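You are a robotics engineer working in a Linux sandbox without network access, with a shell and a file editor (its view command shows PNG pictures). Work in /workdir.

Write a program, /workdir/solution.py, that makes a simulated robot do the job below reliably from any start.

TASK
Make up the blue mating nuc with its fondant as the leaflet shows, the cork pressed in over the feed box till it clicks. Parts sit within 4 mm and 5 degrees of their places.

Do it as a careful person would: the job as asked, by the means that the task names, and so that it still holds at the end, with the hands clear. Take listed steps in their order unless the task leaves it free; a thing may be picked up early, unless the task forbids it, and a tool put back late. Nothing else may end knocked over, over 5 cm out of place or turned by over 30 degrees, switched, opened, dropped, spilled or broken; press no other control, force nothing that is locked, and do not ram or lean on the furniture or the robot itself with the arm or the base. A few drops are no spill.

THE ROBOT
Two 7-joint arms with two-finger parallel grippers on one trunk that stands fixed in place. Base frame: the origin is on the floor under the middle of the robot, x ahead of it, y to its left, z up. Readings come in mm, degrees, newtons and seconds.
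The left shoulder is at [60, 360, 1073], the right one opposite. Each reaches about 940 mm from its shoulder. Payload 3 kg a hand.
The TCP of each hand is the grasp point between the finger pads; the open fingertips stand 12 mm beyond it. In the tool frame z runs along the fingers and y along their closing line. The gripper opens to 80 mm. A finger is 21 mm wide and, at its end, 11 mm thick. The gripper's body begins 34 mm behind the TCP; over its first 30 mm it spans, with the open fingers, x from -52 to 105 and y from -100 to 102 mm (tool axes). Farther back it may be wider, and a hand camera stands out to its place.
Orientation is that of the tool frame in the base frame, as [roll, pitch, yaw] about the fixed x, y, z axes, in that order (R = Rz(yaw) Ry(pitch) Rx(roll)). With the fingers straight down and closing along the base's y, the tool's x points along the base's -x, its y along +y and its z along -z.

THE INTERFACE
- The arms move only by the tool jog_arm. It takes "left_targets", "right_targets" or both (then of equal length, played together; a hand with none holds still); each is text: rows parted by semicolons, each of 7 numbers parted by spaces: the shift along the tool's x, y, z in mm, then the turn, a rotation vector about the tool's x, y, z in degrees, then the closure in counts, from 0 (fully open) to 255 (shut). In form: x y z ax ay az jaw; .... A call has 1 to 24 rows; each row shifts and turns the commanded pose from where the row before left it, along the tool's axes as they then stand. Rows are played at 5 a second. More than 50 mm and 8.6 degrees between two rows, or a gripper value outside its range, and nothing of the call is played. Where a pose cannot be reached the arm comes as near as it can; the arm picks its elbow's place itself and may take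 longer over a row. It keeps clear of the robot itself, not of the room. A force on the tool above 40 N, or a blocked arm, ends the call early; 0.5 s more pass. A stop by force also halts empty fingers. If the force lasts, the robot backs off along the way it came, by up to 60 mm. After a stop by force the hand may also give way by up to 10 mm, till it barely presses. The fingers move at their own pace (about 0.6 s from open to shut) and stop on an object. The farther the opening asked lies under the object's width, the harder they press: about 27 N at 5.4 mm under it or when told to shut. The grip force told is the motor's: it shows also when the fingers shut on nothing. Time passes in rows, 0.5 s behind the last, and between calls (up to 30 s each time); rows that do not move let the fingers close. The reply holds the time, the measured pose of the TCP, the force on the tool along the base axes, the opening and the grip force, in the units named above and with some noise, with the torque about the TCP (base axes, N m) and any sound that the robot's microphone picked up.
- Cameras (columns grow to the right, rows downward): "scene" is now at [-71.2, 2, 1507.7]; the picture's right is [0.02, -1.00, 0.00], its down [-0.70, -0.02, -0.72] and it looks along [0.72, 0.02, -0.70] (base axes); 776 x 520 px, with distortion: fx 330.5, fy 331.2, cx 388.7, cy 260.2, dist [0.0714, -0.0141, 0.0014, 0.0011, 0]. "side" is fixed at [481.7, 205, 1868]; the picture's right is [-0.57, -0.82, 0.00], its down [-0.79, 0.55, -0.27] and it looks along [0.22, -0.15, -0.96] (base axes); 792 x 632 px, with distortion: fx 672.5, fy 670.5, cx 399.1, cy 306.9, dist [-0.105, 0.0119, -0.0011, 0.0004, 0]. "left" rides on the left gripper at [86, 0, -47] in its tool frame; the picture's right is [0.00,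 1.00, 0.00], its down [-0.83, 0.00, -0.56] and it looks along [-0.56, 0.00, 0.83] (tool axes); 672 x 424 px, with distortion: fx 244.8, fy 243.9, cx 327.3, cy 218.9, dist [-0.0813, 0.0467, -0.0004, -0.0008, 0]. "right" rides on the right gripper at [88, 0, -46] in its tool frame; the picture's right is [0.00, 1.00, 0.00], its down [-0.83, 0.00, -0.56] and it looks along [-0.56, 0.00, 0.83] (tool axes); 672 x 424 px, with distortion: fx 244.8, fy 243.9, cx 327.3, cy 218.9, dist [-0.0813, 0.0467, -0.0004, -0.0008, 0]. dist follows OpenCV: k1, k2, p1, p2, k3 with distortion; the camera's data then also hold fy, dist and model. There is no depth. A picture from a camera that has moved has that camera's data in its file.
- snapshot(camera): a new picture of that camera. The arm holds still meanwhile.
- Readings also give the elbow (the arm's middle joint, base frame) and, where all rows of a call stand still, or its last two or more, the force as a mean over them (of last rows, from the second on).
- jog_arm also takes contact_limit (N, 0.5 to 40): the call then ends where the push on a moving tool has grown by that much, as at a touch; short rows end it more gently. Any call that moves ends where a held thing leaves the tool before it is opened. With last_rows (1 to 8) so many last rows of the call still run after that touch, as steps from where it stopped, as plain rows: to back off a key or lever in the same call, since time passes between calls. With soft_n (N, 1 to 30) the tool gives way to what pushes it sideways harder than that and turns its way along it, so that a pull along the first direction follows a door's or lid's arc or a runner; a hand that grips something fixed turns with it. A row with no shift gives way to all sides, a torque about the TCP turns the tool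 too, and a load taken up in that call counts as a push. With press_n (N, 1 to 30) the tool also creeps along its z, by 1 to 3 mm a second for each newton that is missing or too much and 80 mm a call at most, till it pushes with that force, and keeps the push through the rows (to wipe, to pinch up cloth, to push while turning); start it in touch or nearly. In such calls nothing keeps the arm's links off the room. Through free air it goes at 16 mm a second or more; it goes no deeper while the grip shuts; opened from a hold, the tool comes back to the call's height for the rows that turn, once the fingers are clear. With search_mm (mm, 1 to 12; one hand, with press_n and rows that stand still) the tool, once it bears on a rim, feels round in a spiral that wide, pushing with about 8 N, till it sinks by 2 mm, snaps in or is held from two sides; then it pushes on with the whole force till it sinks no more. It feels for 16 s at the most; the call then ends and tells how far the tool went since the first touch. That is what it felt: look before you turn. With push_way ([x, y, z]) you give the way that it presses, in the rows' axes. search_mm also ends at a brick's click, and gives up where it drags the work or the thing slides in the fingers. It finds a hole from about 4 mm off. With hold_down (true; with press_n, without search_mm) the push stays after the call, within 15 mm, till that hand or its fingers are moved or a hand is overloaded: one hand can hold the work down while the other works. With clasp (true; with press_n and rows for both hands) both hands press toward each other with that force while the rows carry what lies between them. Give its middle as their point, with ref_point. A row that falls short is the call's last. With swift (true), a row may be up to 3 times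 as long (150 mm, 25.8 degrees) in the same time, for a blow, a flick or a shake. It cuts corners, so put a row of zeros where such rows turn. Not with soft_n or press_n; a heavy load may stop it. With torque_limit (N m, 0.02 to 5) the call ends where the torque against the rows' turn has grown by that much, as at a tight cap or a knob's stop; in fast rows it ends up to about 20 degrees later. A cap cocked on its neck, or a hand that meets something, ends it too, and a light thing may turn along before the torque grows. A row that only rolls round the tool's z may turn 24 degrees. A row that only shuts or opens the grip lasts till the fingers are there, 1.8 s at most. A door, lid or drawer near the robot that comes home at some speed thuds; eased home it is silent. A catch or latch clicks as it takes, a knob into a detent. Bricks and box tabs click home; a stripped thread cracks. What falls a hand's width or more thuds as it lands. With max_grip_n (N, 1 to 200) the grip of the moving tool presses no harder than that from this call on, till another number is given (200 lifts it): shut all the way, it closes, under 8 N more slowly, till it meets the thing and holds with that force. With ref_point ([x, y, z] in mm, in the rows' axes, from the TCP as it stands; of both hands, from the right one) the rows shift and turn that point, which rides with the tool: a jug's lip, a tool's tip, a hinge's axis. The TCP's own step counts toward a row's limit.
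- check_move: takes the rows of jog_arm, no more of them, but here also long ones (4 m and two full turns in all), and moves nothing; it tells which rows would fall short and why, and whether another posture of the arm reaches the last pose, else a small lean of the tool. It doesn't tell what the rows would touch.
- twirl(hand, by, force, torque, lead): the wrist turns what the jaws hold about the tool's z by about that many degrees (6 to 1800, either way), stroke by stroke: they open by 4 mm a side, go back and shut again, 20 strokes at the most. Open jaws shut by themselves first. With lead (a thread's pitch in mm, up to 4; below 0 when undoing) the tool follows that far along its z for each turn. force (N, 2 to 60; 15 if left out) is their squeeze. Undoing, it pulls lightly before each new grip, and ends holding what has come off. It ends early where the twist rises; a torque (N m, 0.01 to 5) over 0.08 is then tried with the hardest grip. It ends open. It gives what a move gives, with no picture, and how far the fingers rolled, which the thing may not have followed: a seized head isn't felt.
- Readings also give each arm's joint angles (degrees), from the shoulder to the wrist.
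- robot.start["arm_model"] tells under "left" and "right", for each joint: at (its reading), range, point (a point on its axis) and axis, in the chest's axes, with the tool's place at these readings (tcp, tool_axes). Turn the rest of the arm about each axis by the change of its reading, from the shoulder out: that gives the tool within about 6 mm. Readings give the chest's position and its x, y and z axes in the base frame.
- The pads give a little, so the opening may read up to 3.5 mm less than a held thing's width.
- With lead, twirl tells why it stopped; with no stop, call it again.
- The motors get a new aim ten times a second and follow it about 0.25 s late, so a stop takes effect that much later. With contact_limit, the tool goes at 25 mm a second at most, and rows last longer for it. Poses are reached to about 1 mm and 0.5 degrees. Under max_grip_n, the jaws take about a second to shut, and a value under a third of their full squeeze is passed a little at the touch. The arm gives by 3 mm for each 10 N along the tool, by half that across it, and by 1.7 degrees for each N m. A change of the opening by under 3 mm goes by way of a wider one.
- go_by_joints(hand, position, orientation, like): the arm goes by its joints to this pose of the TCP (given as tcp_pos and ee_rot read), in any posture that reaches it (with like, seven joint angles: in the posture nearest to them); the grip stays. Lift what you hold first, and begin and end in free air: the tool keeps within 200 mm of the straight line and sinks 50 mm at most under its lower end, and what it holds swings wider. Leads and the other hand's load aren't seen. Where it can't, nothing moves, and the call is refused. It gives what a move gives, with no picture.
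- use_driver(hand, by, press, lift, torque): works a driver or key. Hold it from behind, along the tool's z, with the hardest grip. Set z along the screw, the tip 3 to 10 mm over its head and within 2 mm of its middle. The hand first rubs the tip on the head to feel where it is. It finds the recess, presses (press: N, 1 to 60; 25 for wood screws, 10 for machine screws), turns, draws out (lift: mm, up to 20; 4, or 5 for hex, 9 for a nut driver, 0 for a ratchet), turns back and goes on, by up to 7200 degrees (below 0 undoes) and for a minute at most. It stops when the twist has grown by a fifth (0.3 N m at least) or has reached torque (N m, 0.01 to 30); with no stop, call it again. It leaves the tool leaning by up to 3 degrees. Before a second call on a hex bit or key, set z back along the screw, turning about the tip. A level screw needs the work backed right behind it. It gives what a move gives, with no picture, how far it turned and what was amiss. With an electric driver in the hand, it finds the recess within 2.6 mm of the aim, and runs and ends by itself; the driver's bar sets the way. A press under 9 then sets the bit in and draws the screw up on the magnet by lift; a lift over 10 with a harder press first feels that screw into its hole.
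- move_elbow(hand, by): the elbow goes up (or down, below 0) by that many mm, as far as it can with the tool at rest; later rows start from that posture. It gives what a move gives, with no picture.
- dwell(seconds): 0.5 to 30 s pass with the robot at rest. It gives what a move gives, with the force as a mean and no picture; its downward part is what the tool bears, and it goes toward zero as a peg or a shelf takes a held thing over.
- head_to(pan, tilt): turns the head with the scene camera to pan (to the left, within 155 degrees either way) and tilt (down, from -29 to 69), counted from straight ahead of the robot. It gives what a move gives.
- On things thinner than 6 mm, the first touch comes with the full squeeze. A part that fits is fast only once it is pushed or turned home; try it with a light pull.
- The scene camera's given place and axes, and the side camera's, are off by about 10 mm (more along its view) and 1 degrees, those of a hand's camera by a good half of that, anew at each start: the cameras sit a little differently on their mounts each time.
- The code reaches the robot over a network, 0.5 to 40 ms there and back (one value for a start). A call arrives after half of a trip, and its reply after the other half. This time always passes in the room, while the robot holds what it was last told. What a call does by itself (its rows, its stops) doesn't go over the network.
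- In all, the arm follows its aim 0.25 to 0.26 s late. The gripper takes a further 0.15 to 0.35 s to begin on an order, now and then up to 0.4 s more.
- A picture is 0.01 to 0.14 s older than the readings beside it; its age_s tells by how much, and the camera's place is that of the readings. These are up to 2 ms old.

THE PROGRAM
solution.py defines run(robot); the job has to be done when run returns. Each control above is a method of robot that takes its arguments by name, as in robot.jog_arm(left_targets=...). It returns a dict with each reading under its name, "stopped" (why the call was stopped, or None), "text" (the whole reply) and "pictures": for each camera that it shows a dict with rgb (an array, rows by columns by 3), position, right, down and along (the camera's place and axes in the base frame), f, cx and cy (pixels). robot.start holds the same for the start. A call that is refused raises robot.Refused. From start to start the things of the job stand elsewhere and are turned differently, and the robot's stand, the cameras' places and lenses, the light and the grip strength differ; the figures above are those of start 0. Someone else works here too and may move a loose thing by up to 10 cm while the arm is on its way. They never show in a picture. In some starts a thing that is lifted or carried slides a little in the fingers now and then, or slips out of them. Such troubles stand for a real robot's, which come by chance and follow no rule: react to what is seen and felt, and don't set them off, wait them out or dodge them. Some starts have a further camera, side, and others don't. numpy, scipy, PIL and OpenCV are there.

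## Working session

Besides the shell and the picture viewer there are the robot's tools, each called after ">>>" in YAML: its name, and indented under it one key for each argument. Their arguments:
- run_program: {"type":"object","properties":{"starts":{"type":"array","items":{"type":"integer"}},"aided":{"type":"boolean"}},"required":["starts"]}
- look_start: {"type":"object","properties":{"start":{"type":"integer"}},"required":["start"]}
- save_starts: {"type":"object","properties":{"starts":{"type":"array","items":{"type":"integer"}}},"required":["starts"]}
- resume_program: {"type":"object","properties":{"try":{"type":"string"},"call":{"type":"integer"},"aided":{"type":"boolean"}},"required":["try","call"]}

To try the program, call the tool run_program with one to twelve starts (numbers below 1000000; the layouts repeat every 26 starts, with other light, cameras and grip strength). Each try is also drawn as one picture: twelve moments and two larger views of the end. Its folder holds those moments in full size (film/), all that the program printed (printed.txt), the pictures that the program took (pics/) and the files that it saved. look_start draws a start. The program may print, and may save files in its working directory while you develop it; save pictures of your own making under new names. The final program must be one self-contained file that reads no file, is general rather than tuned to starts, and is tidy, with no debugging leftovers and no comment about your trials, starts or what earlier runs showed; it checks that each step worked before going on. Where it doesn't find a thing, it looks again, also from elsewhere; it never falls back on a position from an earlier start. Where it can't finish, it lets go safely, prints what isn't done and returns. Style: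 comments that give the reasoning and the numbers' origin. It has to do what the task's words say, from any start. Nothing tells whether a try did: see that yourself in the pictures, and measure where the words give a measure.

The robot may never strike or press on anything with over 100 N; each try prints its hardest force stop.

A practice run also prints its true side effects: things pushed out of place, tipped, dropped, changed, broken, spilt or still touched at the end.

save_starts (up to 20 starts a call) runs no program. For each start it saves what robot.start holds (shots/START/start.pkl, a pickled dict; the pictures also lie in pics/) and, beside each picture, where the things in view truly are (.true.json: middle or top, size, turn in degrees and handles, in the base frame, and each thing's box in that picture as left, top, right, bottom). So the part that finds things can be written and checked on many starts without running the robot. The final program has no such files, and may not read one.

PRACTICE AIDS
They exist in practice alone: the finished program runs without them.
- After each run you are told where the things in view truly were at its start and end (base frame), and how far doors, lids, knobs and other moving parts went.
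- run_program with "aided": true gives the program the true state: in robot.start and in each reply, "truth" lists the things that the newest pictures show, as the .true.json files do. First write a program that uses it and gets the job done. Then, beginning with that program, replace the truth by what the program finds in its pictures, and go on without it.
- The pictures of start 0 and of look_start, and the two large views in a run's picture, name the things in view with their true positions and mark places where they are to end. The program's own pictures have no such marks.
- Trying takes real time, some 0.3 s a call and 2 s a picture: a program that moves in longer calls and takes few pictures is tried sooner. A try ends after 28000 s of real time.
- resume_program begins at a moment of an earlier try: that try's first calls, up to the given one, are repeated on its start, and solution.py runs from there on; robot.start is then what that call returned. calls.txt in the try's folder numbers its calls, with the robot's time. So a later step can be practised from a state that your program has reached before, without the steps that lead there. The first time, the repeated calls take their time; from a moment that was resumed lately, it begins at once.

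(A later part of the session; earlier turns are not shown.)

```bash
cd /workdir; ls; wc -l dev/*.py
```

```text
bak
dev
pics
runs
shots
solution.py
start0
tmp
    43 dev/base0.py
     3 dev/build.py
    18 dev/final.py
    32 dev/lib.py
    11 dev/p0_head.py
   196 dev/p1_geom.py
   216 dev/p2_parts.py
   333 dev/p3_vision.py
   199 dev/p4_robot.py
   159 dev/p5_find.py
   107 dev/p5b_fallen.py
   167 dev/p6_plan.py
   623 dev/p7_job.py
    15 dev/stats.py
     7 dev/sub.py
    18 dev/t2.py
    25 dev/t_cal.py
    12 dev/t_cal0.py
    32 dev/t_fall.py
    20 dev/t_find.py
    12 dev/t_load.py
    22 dev/t_parts.py
    27 dev/t_plan.py
    27 dev/util.py
    25 dev/v.py
    25 dev/x_dev.py
    34 dev/x_exp.py
    42 dev/x_motion.py
    18 dev/x_survey.py
  2468 total
```

```bash
cd /workdir; cat dev/p0_head.py dev/p1_geom.py dev/p2_parts.py
```

```text
"""Makes up the blue mating nuc as the leaflet shows.

The order is: gate and vent screen, queen excluder, feed box, two fondant blocks, four comb frames,
inner cover, cork (pressed till it clicks), roof.

Every part is modelled by boxes and found by fitting their edges and colour to the pictures of the
two hand cameras, whose mounting errors are first measured on the nuc. For each part the program plans a
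hand and a grip, checks from close up that the part is still there, takes it, measures how it
hangs in the fingers while the other hand watches, lowers it by feel, and looks where it came to rest.
After any trouble the hands are emptied, the bench is looked over afresh and the step is tried again.
"""
import contextlib
import functools
import itertools

import cv2
import numpy as np
from scipy.spatial.transform import Rotation

# ---------------------------------------------------------------------------
# Poses (4 x 4 matrices; mm and degrees throughout)
# ---------------------------------------------------------------------------
UP = np.array([0.0, 0.0, 1.0])


def shift(x=0.0, y=0.0, z=0.0):
    pose = np.eye(4)
    pose[:3, 3] = x, y, z
    return pose


def turn(x=0.0, y=0.0, z=0.0):
    """Pose that turns by the rotation vector (x, y, z)."""
    pose = np.eye(4)
    pose[:3, :3] = cv2.Rodrigues(np.radians([x, y, z], dtype=float))[0]
    return pose


def nudge(six):
    return shift(*six[:3]) @ turn(*six[3:])


def inverse(pose):
    back = np.eye(4)
    back[:3, :3] = pose[:3, :3].T
    back[:3, 3] = -pose[:3, :3].T @ pose[:3, 3]
    return back


def apply(pose, points):
    return np.asarray(points, float) @ pose[:3, :3].T + pose[:3, 3]


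def apply_all(poses, points):
    return points @ poses[:, :3, :3].transpose(0, 2, 1) + poses[:, None, :3, 3]


def poses_of(rotations, places=0.0):
    poses = np.tile(np.eye(4), (len(rotations), 1, 1))
    poses[:, :3, :3], poses[:, :3, 3] = rotations.as_matrix(), places
    return poses


def raised(pose, by):
    return shift(z=by) @ pose


def six_of(pose):
    """Shift and rotation vector of a pose: the inverse of nudge."""
    return np.r_[pose[:3, 3], Rotation.from_matrix(pose[:3, :3]).as_rotvec(degrees=True)]


def heading(pose):
    return np.degrees(np.arctan2(pose[1, 0], pose[0, 0]))


def upright(pose):
    return shift(*pose[:3, 3]) @ turn(z=heading(pose))


def wrap(angle):
    return (angle + 180.0) % 360.0 - 180.0


def span(reach, step):
    return np.arange(-reach, reach + step / 2, step)


def norm(vector):
    return float(np.linalg.norm(vector))


# ---------------------------------------------------------------------------
# Solids made of boxes
# ---------------------------------------------------------------------------
def box(x, y, z):
    """A box from three ranges; a single number stands for plus and minus that."""
    return np.array([(-r, r) if np.isscalar(r) else r for r in (x, y, z)], float).T


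def corners(boxes):
    return np.array([corner for block in boxes for corner in itertools.product(*block.T)])


def carve(blocks, hollows):
    """The boxes that are left when the hollows are cut out of the blocks."""
    for hollow in hollows:
        left = []
        for block in blocks:
            if np.any(block[0] >= hollow[1]) or np.any(block[1] <= hollow[0]):
                left.append(block)
                continue
            rest = block.copy()
            for axis, side in itertools.product((1, 0, 2), (0, 1)):
                if (rest[side, axis] - hollow[side, axis]) * (2 * side - 1) > 1e-6:
                    piece = rest.copy()
                    piece[1 - side, axis] = rest[side, axis] = hollow[side, axis]
                    left.append(piece)
        blocks = left
    return blocks


def cells(low, high, step):
    """The middles of the equal cells, about step long, between low and high."""
    count = max(1, round((high - low) / step))
    return low + (np.arange(count) + 0.5) * (high - low) / count


class Shape:
    """A solid, with sample points along its convex edges and within it for fitting it to pictures.

    rings are circular edges (x, y, z, radius, 1 if their face looks up or -1 if down); plain
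    are boxes that belong to it but show no clean edges.
    """

    def __init__(self, blocks=(), hollows=(), rings=(), plain=(), step=4.0):
        solid = carve(list(blocks), hollows)
        self.boxes = np.array(solid + list(plain))
        self.bounds = np.array([self.boxes[:, 0].min(0), self.boxes[:, 1].max(0)])
        self.middle, self.size = self.bounds.mean(0), self.bounds[1] - self.bounds[0]
        self.thin = self.size[0] < 4
        # Seen from anywhere, a point within the solid is covered by the solid's own colour.
        cell = norm(self.size) / 14
        core = [point for block in solid or plain
                for point in itertools.product(*(cells(low, high, cell) for low, high in block.T))]
        self.core = np.array(core)[np.argsort(np.arange(len(core)) * 0.618 % 1)[:90]]  # an even scatter
        points, ways, outs = [], [], []  # each point, its edge's direction, and the signs of its two faces
        for block, axis, sides in itertools.product(solid, range(3), itertools.product((0, 1), (0, 1))):
            across = [k for k in range(3) if k != axis]
            along = cells(*block[:, axis], step)
            row = np.zeros((len(along), 3))
            row[:, axis] = along
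            row[:, across] = block[sides, across]
            # An edge is convex where just one of the four quadrants round it is solid.
            filled = np.zeros(len(row))
            for quadrant in itertools.product((-0.1, 0.1), repeat=2):
                probe = row.copy()
                probe[:, across] += quadrant
                probe[:, axis] += 0.013
                filled += self.contains(probe)
            points += list(row[filled == 1])
            ways += [np.eye(3)[axis]] * int(np.sum(filled == 1))
            outs += [(2 * np.array(sides) - 1) @ np.eye(3)[across]] * int(np.sum(filled == 1))
        for x, y, z, radius, face in rings:
            for angle in np.linspace(0, 2 * np.pi, 40, endpoint=False):
                points.append([x + radius * np.cos(angle), y + radius * np.sin(angle), z])
                ways.append([-np.sin(angle), np.cos(angle), 0])
                outs.append([round(np.cos(angle)), round(np.sin(angle)), face])
        self.points, self.ways, self.outs = np.array(points), np.array(ways), np.array(outs)

    def contains(self, points):
        inside = (points[:, None] > self.boxes[:, 0]) & (points[:, None] < self.boxes[:, 1])
        return inside.all(2).any(1)


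def hidden(eye, points, pose, boxes, grow=0.0):
    """Which of the points the boxes (at that pose) hide from the eye."""
    back = inverse(pose)
    start = apply(back, eye)
    way = (apply(back, points) - start).T
    pace = 1 / np.where(np.abs(way) < 1e-9, 1e-9, way)[:, :, None]

    def hits(low, high, rays):
        one, two = (low - grow - start).T[:, None] * pace[:, rays], (high + grow - start).T[:, None] * pace[:, rays]
        enter, leave = np.minimum(one, two).max(0), np.maximum(one, two).min(0)
        return ((enter < leave) & (enter < 1) & (leave > 0)).any(1)

    # Most rays miss even the box round them all.
    hit = hits(boxes[:, 0].min(0)[None], boxes[:, 1].max(0)[None], slice(None))
    if hit.any():
        hit[hit] = hits(boxes[:, 0], boxes[:, 1], hit)
    return hit


def gap(pose_a, boxes_a, pose_b, boxes_b):
    """Least distance between two sets of boxes along a separating axis; below 0 if they overlap."""
    between = inverse(pose_a) @ pose_b
    spin = between[:3, :3]
    axes = np.vstack([np.eye(3), spin.T, np.cross(np.eye(3)[:, None], spin.T[None]).reshape(9, 3)])
    length = np.linalg.norm(axes, axis=1)
    axes = axes[length > 0.05] / length[length > 0.05, None]
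    apart = (apply(between, boxes_b.mean(1))[None] - boxes_a.mean(1)[:, None]) @ axes.T
    reach_a = (boxes_a[:, 1] - boxes_a[:, 0]) / 2 @ np.abs(axes).T
    reach_b = (boxes_b[:, 1] - boxes_b[:, 0]) / 2 @ np.abs(axes @ spin).T
    return float((np.abs(apart) - reach_a[:, None] - reach_b[None]).max(2).min())


# ---------------------------------------------------------------------------
# The kit. Sizes are measured on the parts; each has its origin under its middle.
# ---------------------------------------------------------------------------
TABLE = 740.0  # height of the bench
FLOOR, RIM = 12.0, 120.0  # heights of the nuc's floor and walls
DOWN = np.diag([-1.0, 1.0, -1.0, 1.0])  # the tool with its fingers down
TIP = 12.0  # the fingertips stand this far beyond the TCP
DEPTH = 20.0  # the fingers take this much of a part: the whole length of their pads

# Places along the nuc, whose x runs from the landing board to the vent.
GATE_X, EXCLUDER_X, FEED_X, VENT_X = -114.0, 32.2, 69.7, 114.0
FRAME_XS = -87.0, -54.0, -21.0, 12.0
HOLE_X = 70.0  # the cork's hole in the inner cover
SLOT_XS = -55.0, 0.0, 55.0  # the slots of the block that holds the three plates
NOTCH_XS = -67.5, -22.5, 22.5, 67.5  # the notches of the stand that holds the frames


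def slot(x, half_width, half_length, floor):
    return box((x - half_width, x + half_width), half_length, (floor, 200))


NUC = Shape([box(123, 71, (0, RIM))],
            [slot(0, 105, 55, FLOOR), slot(GATE_X, 2.2, 29.2, 8), slot(VENT_X, 2.2, 39.2, 50),
             slot(EXCLUDER_X, 2.2, 60, FLOOR), slot(GATE_X, 10, 15, 104), slot(VENT_X, 10, 15, 104),
             *(slot(x, 11.2, 64.3, 109) for x in FRAME_XS)],
            plain=[box((-147, -123), 30, (0, 12))])
BLOCK = Shape([box(85, 45, (0, 26))], [slot(x, 2.2, 46, 6) for x in SLOT_XS])
STAND = Shape([box(90, 66, (0, 112))],
              [slot(0, 91, 54, 20), slot(0, 78, 54, -1), *(slot(x, 11, 67, 108) for x in NOTCH_XS)])
GATE = Shape([box(1.5, 28, (0, 110))], step=2.0)
VENT = Shape([box(1.5, 38, (0, 68))], step=2.0)
EXCLUDER = Shape([box(1.5, 59, (0, 106))], step=3.0)
FEED_BOX = Shape([box(34, 54, (0, 100))], [slot(0, 31.5, 51.5, 4)])
FONDANT = Shape([box(25.2, 20.2, (0.3, 85.2))], step=3.0)  # 52 x 42 x 86; its rounded edges show 0.8 further in
FRAME = Shape([box(10, 63, (84, 94))], plain=[box(6, 52, (0, 84))], step=3.0)
COVER = Shape([box(123, 71, (0, 21))], [slot(0, 113, 61, 5)], rings=[(HOLE_X, 0, 5, 12, 1)])
ROOF = Shape([box(131, 79, (0, 36))], [box(125, 73, (-1, 30))], plain=[box(46, 10, (36, 58))])
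# The cork's head is 33 across and 15 high, on a plug 24 across and 5 high.
CORK = Shape(rings=[(0, 0, 20, 16.5, 1), (0, 0, 5, 16.5, -1), (0, 0, 0, 12, -1)],
             plain=[box(8.5, 8.5, (0, 5)), *(box(16.5 * np.cos(a), 16.5 * np.sin(a), (5, 20)) for a in np.radians(range(15, 90, 15)))])

# Colours as ranges of hue, saturation and brightness, all taken against the grey bench.
BLUE = (188, 218), (0.28, 1), (0.25, 9)
RED = (-10, 14), (0.45, 1), (0.3, 9)
YELLOW = (37, 52), (0.52, 1), (0.4, 9)
ORANGE = (13, 32), (0.6, 1), (0.4, 9)
PINE = (28, 42), (0.27, 0.62), (0.7, 9)
TAN = (21, 32), (0.4, 0.66), (0.5, 9)
BROWN = (14, 35), (0.26, 0.72), (0.2, 1.3)
WHITE = (10, 70), (0.035, 0.3), (0.9, 9), (-180, 180), (0, 0.08), (1.7, 9)  # creamy, or neutral where it glares
BLACK = (-180, 180), (0, 0.6), (0, 0.6)
GREY = (-180, 180), (0, 0.12), (0.45, 1.4)
WAX = (33, 48), (0.6, 1), (0.3, 9)
SHADED_WHITE = (-180, 180), (0, 0.12), (1.3, 9)

# Once a part has fallen, the details count that tell which way up it is, and the colours of all its sides.
IN_DETAIL = {
    GATE: (Shape([box(1.5, 28, (0, 110))], [box(2, (y - 4.5, y + 4.5), (4.5, 13.5)) for y in (-14, 0, 14)], step=2.0), RED),
    FEED_BOX: (Shape(FEED_BOX.boxes, [box(35, (y - 12, y + 12), (84, 92)) for y in (-29.5, 0, 29.5)]), ORANGE),
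    FRAME: (Shape([box(10, 63, (84, 94)), box(10, 50, (0, 84))], [box(x, 44, (6, 84)) for x in ((-11, -1), (1, 11))], step=3.0),
            PINE + WAX),
    ROOF: (Shape(ROOF.boxes), WHITE + SHADED_WHITE),
}


class Grip:
    """A way to pinch a part, with a price for its drawbacks.

    take is the tool's pose in the part's frame as the fingers close, hold its pose once the part hangs from them.
    """

    def __init__(self, take, hold, width, price):
        self.take, self.hold, self.width, self.price = take, hold, width, price


def pinches(point, across, width, most_lean, price=0.0, most_roll=0):
    """Grips from above with the fingertips at point, closing along the heading across.

    The hand may lean about its closing line, which keeps the pads flat on the part. For more
    reach it may also roll the other way; then the part swings in line with the pads as it is lifted.
    """
    grips = []
    for half, lean, roll in itertools.product((90, -90), span(most_lean, 5), span(most_roll, 5)):
        tips = shift(*point) @ turn(z=across + half) @ DOWN
        rest = turn(y=lean) @ shift(z=-TIP)
        grips.append(Grip(tips @ turn(x=roll) @ rest, tips @ rest, width, price + abs(lean) / 10 + roll ** 2 / 12))
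    return grips


def plate_grips(shape):
    """Pinches on a plate's top edge; shallow ones, or toward an end, are easier to reach but less sure."""
    end = shape.size[1] / 2 - 13
    return [grip for y in np.linspace(-end, end, 5) for less in (0, 7)
            for grip in pinches((0, y, shape.size[2] - DEPTH + less), 0, 3, 50, abs(y) / 10 + less)]


def any_pinches(shape):
    """Pinches from all sides across any two opposite faces; dear if the pads hold little, or hold it far from its middle."""
    grips = []
    for axis, onto in enumerate((turn(z=90), np.eye(4), turn(x=90))):
        across = np.eye(3)[axis]
        plane = np.array(list(itertools.product(*([0] if k == axis else cells(*shape.bounds[:, k], 1.5) for k in range(3)))))
        for low, high in sorted({tuple(slab[:, axis]) for slab in (shape.bounds, *shape.boxes)}):
            solid = [shape.contains(plane + across * level + 0.01) for level in (low - 0.3, low + 0.3, high - 0.3, high + 0.3)]
            face, width = plane[~solid[0] & solid[1] & solid[2] & ~solid[3]], high - low
            if width > 76 or len(face) < 20:
                continue
            for angle, half in itertools.product(range(0, 360, 15), (0, 180)):
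                frame = shift(*across * (low + high) / 2) @ onto @ turn(y=angle) @ turn(z=half)
                x, _, z = apply(inverse(frame), face).T
                for along, depth in itertools.product(cells(x.min() - 9, x.max() + 9, max(12, np.ptp(x) / 8)), (16, 8, 3)):
                    # A pad is 18 wide; each point of the face stands for 2.25 square mm.
                    under = z[np.abs(x - along) < 9]
                    tip = under.min(initial=999) - 0.75 + depth
                    take, area = frame @ shift(along, 0, tip - TIP), 2.25 * np.sum(under < tip)
                    if area > 48 and gap(take, hand_boxes(width + 2), np.eye(4), shape.boxes) > 0.9:
                        grips.append(Grip(take, take, width, 3 + 300 / area + norm(take[:3, 3] - shape.middle) / 20))
    return grips


def lid_presses(top):
    """Presses along the sides and at the ends of the cover or the roof, clear of its rim, hole or handle."""
    spots = [((x, y, top), 0) for x in (-55, 0, 55) for y in (-42, 42)] + [((x, 0, top), 90) for x in (-94, 94)]
    return [grip for point, across in spots for grip in pinches(point, across, 50, 40, norm(point[:2]) / 40)]


class Thing:
    """A thing on the bench. Its pose is None while it is not known; base is the thing that it stands in.

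    Some are laid out in a holder, at one of its berths. twins are the turns that leave it the same.
    presses are ways to set the spread fingertips on its top, to slide it.
    astray is None unless it may have fallen; then it is the point near which it went.
    """

    def __init__(self, name, shape, colour, grips=(), holder=None, berths=(), twins=2, presses=()):
        self.name, self.shape, self.colour, self.grips, self.presses = name, shape, colour, grips, presses
        self.holder, self.berths = holder, berths
        self.twins = np.array([turn(z=360 * k / twins) for k in range(twins)])
        self.pose = self.base = self.astray = None

    def lose(self, near):
        """Note that it may lie any way up somewhere near that point."""
        self.pose, self.base, self.astray = None, None, np.array(near)
        self.shape, self.colour = IN_DETAIL.get(self.shape, (self.shape, self.colour))

    def spare_grips(self):
        return any_pinches(self.shape)

    @property
    def placed(self):
        return self.base not in (None, self.holder)

    def rides_on(self, other):
        return self.base is not None and (self.base is other or self.base.rides_on(other))

    def nearest_twin(self, pose, like):
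        return max(pose @ self.twins, key=lambda twin: np.trace(twin[:3, :3].T @ like[:3, :3]))


class Kit:
    def __init__(self):
        self.nuc = Thing("nuc", NUC, BLUE, twins=1)
        self.block = Thing("slotted block", BLOCK, BROWN)
        self.stand = Thing("frame stand", STAND, BROWN)
        slots, notches = [shift(x, 0, 6) for x in SLOT_XS], [shift(x, 0, 24) for x in NOTCH_XS]
        self.gate = Thing("entrance gate", GATE, RED, plate_grips(GATE), self.block, slots)
        self.vent = Thing("vent screen", VENT, BLACK, plate_grips(VENT), self.block, slots)
        self.excluder = Thing("queen excluder", EXCLUDER, YELLOW, plate_grips(EXCLUDER), self.block, slots)
        level = FEED_BOX.size[2] - DEPTH
        walls = [((x, 0, level), 0) for x in (-32.7, 32.7)] + [((0, y, level), 90) for y in (-52.7, 52.7)]
        self.feed_box = Thing("feed box", FEED_BOX, ORANGE, pinches((0, 0, level), 0, 68, 30)
                              + [grip for point, across in walls for grip in pinches(point, across, 2.5, 30, 3)])
        # In the feed box there is room for the fingers only beside a block's narrow way, and only above its top.
        grips = pinches((0, 0, 71), 90, 42, 35) + pinches((0, 0, 71), 0, 52, 35, 20)
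        presses = pinches((0, 0, 86), 90, 12, 0) + pinches((0, 0, 86), 0, 12, 0)
        self.fondant = [Thing("fondant block", FONDANT, WHITE, grips, presses=presses) for _ in range(2)]
        self.frames = [Thing("comb frame", FRAME, PINE, pinches((0, 0, 80), 0, 20, 20), self.stand, notches)
                       for _ in range(4)]
        rims = [((x, y, 7), 90, abs(x) / 30) for x in span(80, 40) for y in (-66, 66)]
        rims += [((x, 0, 7), 0, 4) for x in (-118, 118)]
        grips = [grip for point, across, price in rims for grip in pinches(point, across, 10, 25, price, 5)]
        self.cover = Thing("inner cover", COVER, PINE, grips, twins=1, presses=lid_presses(5))
        self.cork = Thing("cork", CORK, TAN, twins=12,
                          grips=[grip for across in range(0, 180, 15) for z in (7, 11)
                                 for grip in pinches((0, 0, z), across, 33, 40, z - 7)])
        grips = [grip for z in (38, 41, 44) for x in span(25, 25)
                 for grip in pinches((x, 0, z), 90, 20, 25, (z - 38) / 2 + abs(x) / 8, 10)]
        self.roof = Thing("roof", ROOF, WHITE, grips, presses=lid_presses(36))
        self.lids = self.cover, self.roof
        # The most conspicuous come first: what is found helps to rule out look-alikes.
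        self.things = [self.nuc, self.roof, self.cover, *self.frames, self.stand, self.feed_box,
                       self.excluder, self.gate, self.block, self.vent, *self.fondant, self.cork]

    @property
    def known(self):
        return [thing for thing in self.things if thing.pose is not None]

    def around(self, *but):
        """The (pose, boxes) of all known things but the given ones."""
        return [(thing.pose, thing.shape.boxes) for thing in self.known if thing not in but]

    def relocate(self, thing, pose):
        """Give a thing a new pose; what stands in it goes along."""
        if thing.pose is not None:
            pose = thing.nearest_twin(pose, thing.pose)
            for rider in self.known:
                if rider.rides_on(thing):
                    rider.pose = pose @ inverse(thing.pose) @ rider.pose
        thing.pose = pose

    @property
    def cruise(self):
        """A height that clears everything, even with a load that has slid in the fingers."""
        tops = [apply(thing.pose, corners([thing.shape.bounds]))[:, 2].max() for thing in self.known]
        return max([TABLE + RIM, *tops]) + 35
```

```bash
cd /workdir; cat dev/p3_vision.py
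```

```text
# ---------------------------------------------------------------------------
# Pictures, and fitting shapes to their edges
# ---------------------------------------------------------------------------
def sample(image, pixels):
    """Bilinear values of an image at an array of (column, row) places."""
    count = pixels.size // 2
    grid = np.zeros((count // 200 + 1, 200, 2), np.float32)  # remap takes no very long rows
    grid.reshape(-1, 2)[:count] = pixels.reshape(-1, 2)
    values = cv2.remap(image, grid, None, cv2.INTER_LINEAR, borderMode=cv2.BORDER_REPLICATE)
    return values.reshape(-1, *image.shape[2:])[:count].reshape(pixels.shape[:-1] + image.shape[2:])


def directions(image, blur):
    """Edge directions as (cos, sin) of their double angle, faded out under a slope of 0.03 a pixel."""
    smooth = cv2.GaussianBlur(image, (0, 0), 0.7)
    gx, gy = (np.atleast_3d(cv2.Sobel(smooth, cv2.CV_32F, *order, scale=0.125)) for order in ((1, 0), (0, 1)))
    xx, yy, xy = (gx * gx).mean(2), (gy * gy).mean(2), (gx * gy).mean(2)
    return cv2.GaussianBlur(np.dstack([xx - yy, 2 * xy]) / (xx + yy + 0.03 ** 2)[..., None], (0, 0), blur)


class Camera:
    """What is learnt about a hand camera: its mounting error, and the colour that it gives the grey bench."""

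    def __init__(self):
        self.error = np.eye(4)
        self.grey = None


class View:
    """One picture of a hand camera; screens are the (pose, boxes) of the hands that block the sight."""

    def __init__(self, picture, camera, screens):
        self.camera, self.screens = camera, screens
        self.told = shift(*picture["position"])
        axes = np.array([picture["right"], picture["down"], picture["along"]], float).T
        self.told[:3, :3] = Rotation.from_matrix(axes).as_matrix()
        self.focal = np.array([picture["f"], picture.get("fy", picture["f"])], float)
        self.middle = np.array([picture["cx"], picture["cy"]], float)
        self.dist = np.array(picture.get("dist", np.zeros(5)), float)
        self.rgb = np.asarray(picture["rgb"], np.float32)
        self.size = np.array(self.rgb.shape[1::-1])
        self.maps = {}

    @property
    def pose(self):
        return self.told @ self.camera.error

    def project(self, points, pose=None):
        """Pixels of base points. Points behind or far beside the camera land off the picture."""
        back = inverse(self.pose if pose is None else pose)
        local = back[:3, :3] @ np.reshape(points, (-1, 3)).T + back[:3, 3:]
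        x, y = np.clip(local[:2] / np.maximum(local[2], 1.0), -3, 3)
        k1, k2, p1, p2, k3 = self.dist
        r2 = x * x + y * y
        capped = np.minimum(r2, 3.0)  # the lens polynomial holds only out to the picture's corners
        radial = 1 + capped * (k1 + capped * (k2 + capped * k3)) + 2 * p1 * y + 2 * p2 * x
        pixels = np.empty((len(x), 2))
        pixels[:, 0] = (x * radial + p2 * r2) * self.focal[0] + self.middle[0]
        pixels[:, 1] = (y * radial + p1 * r2) * self.focal[1] + self.middle[1]
        return pixels.reshape(*np.shape(points)[:-1], 2)

    def within(self, pixels, margin=4):
        column, row = pixels[..., 0], pixels[..., 1]
        return (column > margin) & (row > margin) & (column < self.size[0] - 1 - margin) & (row < self.size[1] - 1 - margin)

    def sees(self, points, others=()):
        """Which base points are in the picture, clear of the hands and of the other things."""
        seen = self.within(self.project(points))
        eye = self.pose[:3, 3]
        for pose, boxes in self.screens:
            seen[seen] = ~hidden(eye, points[seen], pose, boxes, grow=1.5)
        for pose, boxes in others:
            seen[seen] = ~hidden(eye, points[seen], pose, boxes, grow=-0.2)
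        return seen

    def outline(self, shape, pose, others=()):
        """Indices of the shape's edge points that this view would show at that pose."""
        return np.flatnonzero(self.sees(apply(pose, shape.points), [(pose, shape.boxes), *others]))

    def bench_colour(self):
        """The commonest colour on the bench's plane."""
        grid = np.array(list(itertools.product(range(560, 1000, 20), range(-500, 500, 20), [TABLE])))
        colours = sample(cv2.GaussianBlur(self.rgb, (0, 0), 1.5), self.project(grid[self.sees(grid)]))
        casts = np.log(colours[:, ::2] + 1) - np.log(colours[:, 1:2] + 1)
        alike = np.linalg.norm(casts[:, None] - casts, axis=2) < 0.025
        return np.median(colours[alike[alike.sum(1).argmax()]], 0)

    def tint(self, colour):
        """1 where the picture has that colour, else 0."""
        if colour not in self.maps:
            hsv = cv2.cvtColor(cv2.GaussianBlur(self.rgb, (0, 0), 0.7) / self.camera.grey, cv2.COLOR_RGB2HSV)
            self.maps[colour] = np.zeros(hsv.shape[:2], np.float32)
            for low, high in np.reshape(colour, (-1, 3, 2)).transpose(0, 2, 1):
                hsv[..., 0] = low[0] + (hsv[..., 0] - low[0]) % 360
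                self.maps[colour][((hsv >= low) & (hsv <= high)).all(2)] = 1
        return self.maps[colour]

    def values(self, image, points):
        """What an image of this view holds at base points; 0 outside it."""
        pixels = self.project(points)
        return sample(image, pixels) * self.within(pixels, 0)

    def without(self, image, things):
        """A copy of an image of this view with those things and the hand's own fingers blanked out."""
        image, (hand, boxes) = image.copy(), self.screens[0]
        hulls = [apply(thing.pose, FRAME.points if thing.shape is FRAME else corners([thing.shape.bounds])) for thing in things]
        for hull in hulls + [apply(hand, corners([finger])) for finger in boxes[:8]]:
            cv2.fillConvexPoly(image, cv2.convexHull(self.project(hull).round().astype(np.int32)), 0)
        return image

    def grain(self, blur):
        """The picture's edge directions. Logarithms make them the same in dim and bright light."""
        if blur not in self.maps:
            self.maps[blur] = directions(np.log(self.rgb + 15), blur)
        return self.maps[blur]

    def agreement(self, shape, some, poses, grain):
        """For each pose, how well the grain runs along some edge points of the shape (-1 to 1)."""
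        pixels = self.project(apply_all(poses, shape.points[some]))
        along = self.project(apply_all(poses, shape.points[some] + shape.ways[some])) - pixels
        tx, ty = along[..., 0], along[..., 1]
        field = sample(grain, pixels)
        score = ((ty * ty - tx * tx) * field[..., 0] - 2 * tx * ty * field[..., 1]) / (tx * tx + ty * ty + 1e-9)
        # An edge counts only if one of its faces is turned to the camera.
        eyes = (self.pose[:3, 3] - poses[:, None, :3, 3]) @ poses[:, :3, :3]
        facing = ((eyes - shape.points[some]) * shape.outs[some] > 0).any(2)
        return (score * facing * self.within(pixels)).sum(1) / (facing.sum(1) + 1)

    def edges(self, points, ways, reach):
        """Look across each edge point for a colour step within reach pixels.

        Gives which points have one, and for those the step's pixel and the edge's normal.
        """
        pixels = self.project(points)
        along = self.project(points + ways) - pixels
        along /= np.linalg.norm(along, axis=1, keepdims=True) + 1e-9
        normal = along[:, ::-1] * [1, -1]
        steps = np.arange(-reach - 1, reach + 1.01, 0.5)
        line = pixels[:, None] + normal[:, None] * steps[:, None]
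        colour = sum(sample(self.rgb, line + k * along[:, None]) for k in (-1, 0, 1)) / 3
        slope = np.linalg.norm(colour[:, 2:] - colour[:, :-2], axis=2)
        before, here, after = slope[:, :-2], slope[:, 1:-1], slope[:, 2:]
        offsets = steps[2:-2]
        # 4 grey levels a pixel lies above the cameras' grain; near steps count more than far ones.
        worth = np.sqrt(here) * np.exp(-(offsets / reach) ** 2) * ((here >= before) & (here > after) & (here > 4))
        rows, best = np.arange(len(points)), worth.argmax(1)
        found = worth[rows, best] > 0
        a, b, c = before[rows, best], here[rows, best], after[rows, best]
        offset = offsets[best] + 0.25 * (a - c) / np.minimum(a - 2 * b + c, -1e-6)
        return found, (pixels + normal * offset[:, None])[found], normal[found]


def spread(pose, frame, ranges):
    """All poses on a grid round pose; ranges maps a freedom of frame (0 to 5) to its values."""
    local = inverse(frame) @ pose
    grid = np.zeros((int(np.prod([len(v) for v in ranges.values()])), 6))
    grid[:, list(ranges)] = list(itertools.product(*ranges.values()))
    return frame @ poses_of(Rotation.from_rotvec(grid[:, 3:], degrees=True), grid[:, :3]) @ local


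def sweep(views, shape, pose, frame, ranges, blur, others=()):
    """The pose of the grid whose edges agree best with the views."""
    poses = spread(pose, frame, ranges)
    total = np.zeros(len(poses))
    for view in views:
        shown = view.outline(shape, pose, others)
        if len(shown):
            few = shown[::len(shown) // 150 + 1]
            total += len(shown) * view.agreement(shape, few, poses, view.grain(blur))
    return poses[total.argmax()] if total.any() else pose


def matches(view, shape, pose, reach, others=()):
    """Edge points of the shape that are found in the view, their pixels and normals; and how many were sought."""
    shown = view.outline(shape, pose, others)
    if not len(shown):
        return np.zeros((0, 3)), np.zeros((0, 2)), np.zeros((0, 2)), 0
    found, pixels, normals = view.edges(apply(pose, shape.points[shown]), shape.ways[shown] @ pose[:3, :3].T, reach)
    return shape.points[shown][found], pixels, normals, len(shown)


def solve(misses, start, sigma, noise):
    """Gauss-Newton on pixel misses with Cauchy weights and a prior of sigma round zero."""
    x = start.copy()
    free = np.flatnonzero(sigma > 0)
    base = misses(x)
    slopes = np.array([(misses(x + 0.01 * np.eye(len(x))[k]) - base) / 0.01 for k in free]).T
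    for _ in range(6):
        miss = base + slopes @ (x - start)[free]
        # Neighbouring points err together, so each counts as a quarter of a measurement.
        weight = 0.25 / (noise ** 2 + miss ** 2)
        stiff = (slopes.T * weight) @ slopes + np.diag(sigma[free] ** -2.0)
        x[free] -= np.linalg.solve(stiff, slopes.T @ (weight * miss) + x[free] / sigma[free] ** 2)
    return x


def refine(views, shape, pose, frame, sigma, others=(), reaches=(3, 2, 1.5, 1.5), first=None):
    """Fit the pose to the views' edges, moving it in frame with a prior of sigma (6 numbers).

    The fit begins at first, if given, while the prior stays centred on pose.
    """
    local = inverse(frame) @ pose
    x = np.zeros(6) if first is None else six_of(inverse(frame) @ first @ inverse(local))
    for reach in reaches:
        seen = [(view, *matches(view, shape, frame @ nudge(x) @ local, reach, others)) for view in views]

        def misses(six):
            moved = frame @ nudge(six) @ local
            return np.concatenate([((view.project(apply(moved, points)) - pixels) * normals).sum(1)
                                   for view, points, pixels, normals, _ in seen])

        x = solve(misses, x, np.array(sigma, float), reach / 5)
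    return frame @ nudge(x) @ local


def support(views, shape, pose, others=()):
    """The share of the shape's visible edge points that have an edge within 0.8 pixels."""
    hits = sought = 0
    for view in views:
        points, pixels, normals, count = matches(view, shape, pose, 1.5, others)
        hits += np.sum(np.abs(((view.project(apply(pose, points)) - pixels) * normals).sum(1)) < 0.8)
        sought += count
    return hits / max(sought, 12)


def calibrate(views, shape, pose):
    """Find the cameras' mounting errors together with the pose of a shape that stands on the table.

    Each view is first fitted by itself, since the errors (about 6 mm and 0.6 degrees)
    put the edges further off than they can be matched in one go.
    """
    cameras = list(dict.fromkeys(view.camera for view in views))
    own = []
    for view in views:
        alone = sweep([view], shape, pose, pose, {0: span(21, 3), 1: span(21, 3), 2: span(8, 4), 5: span(3, 1.5)}, 2.0)
        own.append(refine([view], shape, alone, alone, [9, 9, 9, 2, 2, 2], reaches=(5, 4, 3, 2, 1.5)))
    x = np.zeros(6 + 6 * len(cameras))
    sigma = np.array([30, 30, 0, 0, 0, 10] + [8, 8, 8, 1, 1, 1] * len(cameras), float)
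    for noise in (5, 2, 0.6, 0.3, 0.3):
        seen = [(view, *matches(view, shape, alone, 1.5)) for view, alone in zip(views, own)]

        def misses(every):
            errors = {camera: nudge(six) for camera, six in zip(cameras, every[6:].reshape(-1, 6))}
            moved = pose @ nudge(every[:6])
            return np.concatenate([
                ((view.project(apply(moved, points), view.told @ errors[view.camera]) - pixels) * normals).sum(1)
                for view, points, pixels, normals, _ in seen])

        x = solve(misses, x, sigma, noise)
        if noise < 1:
            own = [pose @ nudge(x[:6])] * len(views)
            for camera, six in zip(cameras, x[6:].reshape(-1, 6)):
                camera.error = nudge(six)
    return own[0]


def tints(views, thing, pose, others):
    """For each point of the thing's core that is in sight, whether it has the thing's colour."""
    core = apply(pose, thing.shape.core)
    return np.concatenate([view.values(view.tint(thing.colour), core)[view.sees(core, others)] for view in views])


def credit(views, thing, pose, others):
    """How well the views bear out the thing at that pose, by its edges and its colour (0 to 1)."""
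    shown = tints(views, thing, pose, others)
    # With under a sixth of it in sight a thing counts as less and less seen.
    colour = shown.sum() / max(len(shown), len(thing.shape.core) / 6)
    return min(1.0, colour / 0.8) * support(views, thing.shape, pose, others)


def proposals(view, tint, thing, rest, centre, reach, count):
    """The likeliest poses of the thing within reach of centre.

    tint marks its colour in the view; rest is its pose but for place and heading.
    """
    shape = thing.shape
    grid = np.array(list(itertools.product(centre[0] + span(reach[0], 6), centre[1] + span(reach[1], 6), [0.0])))
    core = apply(rest, shape.core[np.linspace(0, len(shape.core) - 1, 24).astype(int)])
    # First by colour alone, with the points spun round so that the heading does not matter.
    spun = np.array([apply(turn(z=137.5 * k), point) for k, point in enumerate(core)])
    share = view.values(tint, grid[:, None] + spun).mean(1)
    grid, share = grid[share > 0.08], share[share > 0.08]
    # The same colour all round speaks for something larger, such as the leaflet.
    top = apply(rest, shape.middle)
    ring = np.array([apply(turn(z=angle), [0.75 * norm(shape.size), 0, top[2]]) for angle in range(0, 360, 30)])
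    alone = 1 - 0.9 * view.values(tint, grid[:, None] + ring).mean(1)
    best = np.argsort(-share * alone)[:1200]
    grid, alone = grid[best], alone[best]
    # Then for each heading, in steps that move a corner by 10 mm.
    found = np.zeros((0, 5))
    for yaw in np.arange(0, 360 / len(thing.twins), min(10.0, np.degrees(20 / norm(shape.size[:2])))):
        share = view.values(tint, grid[:, None] + apply(turn(z=yaw), core)).mean(1)
        found = np.vstack([found, np.c_[share * alone, grid, np.full(len(grid), yaw)][share > 0.45]])
    if not len(found):
        return []
    found = found[np.argsort(-found[:, 0])[:5000]]
    poses = poses_of(Rotation.from_euler("z", found[:, 4:], degrees=True), found[:, 1:4]) @ rest
    # Last by the edges that show from half of all sides, blurred by half a step of the grid.
    eyes = [top + [250 * x, 250 * y, 400] for x in (-1, 1) for y in (-1, 1)]
    hid = sum(hidden(eye, apply(rest, shape.points), rest, shape.boxes, grow=-0.2).astype(int) for eye in eyes)
    shown = np.flatnonzero(hid <= 2)
    blur = float(np.clip(round(3 * view.focal[0] / (view.pose[2, 3] - top[2])), 2, 6))
    grain = view.grain(blur) / 2 + directions(tint, blur)  # the outline of its colour tells the most
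    score = found[:, 0] * view.agreement(shape, shown[::len(shown) // 90 + 1], poses, grain)
    chosen = []
    while len(chosen) < count and score.max() > 0:
        best = score.argmax()
        chosen.append(poses[best])
        score[(np.linalg.norm(found[:, 1:3] - found[best, 1:3], axis=1) < 16)
              & (np.abs(wrap((found[:, 4] - found[best, 4]) * len(thing.twins))) < 30 * len(thing.twins))] = 0
    return chosen


def fit_resting(views, thing, pose, others, reach=4.0):
    """Fit a thing that rests within about reach mm of pose."""
    shape = thing.shape
    frame = shift(*pose[:3, 3]) @ turn(z=heading(pose))
    swing = 0.0 if shape is CORK else min(6.0, np.degrees(2 * reach / norm(shape.size[:2])))
    lean = 2.0 if shape.thin else 0.0  # a plate leans that far in its slot
    ranges = {0: span(reach, reach / 3), 1: span(reach, reach / 3), 4: np.unique([-lean, 0, lean]),
              5: np.unique(np.linspace(-swing, swing, 5))}
    first = sweep(views, shape, pose, frame, ranges, 1.2, others)
    return refine(views, shape, first, frame, [3, 3, 0, 0, lean / 2, swing], others)


def fit_in_berth(views, thing, berth, others):
    """Fit a plate that stands in a slot, or a frame that hangs in a notch: it can only slide along it and lean."""
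    lean = 2.0 if thing.shape.thin else 0.0
    first = sweep(views, thing.shape, berth, berth, {1: span(9, 1.5), 4: np.unique([-lean, 0, lean])}, 1.2, others)
    fits = [refine(views, thing.shape, berth, berth, [0.7, 4, 0, 0, lean, 0.3], others, first=pose)
            for pose in (first, berth @ turn(y=lean), berth @ turn(y=-lean))]
    # Thin things have few edges to place them by, so the middle of the berth is preferred.
    return max(fits, key=lambda pose: credit(views, thing, pose, others) - norm((pose - berth)[:3, 3]) / 60)
```

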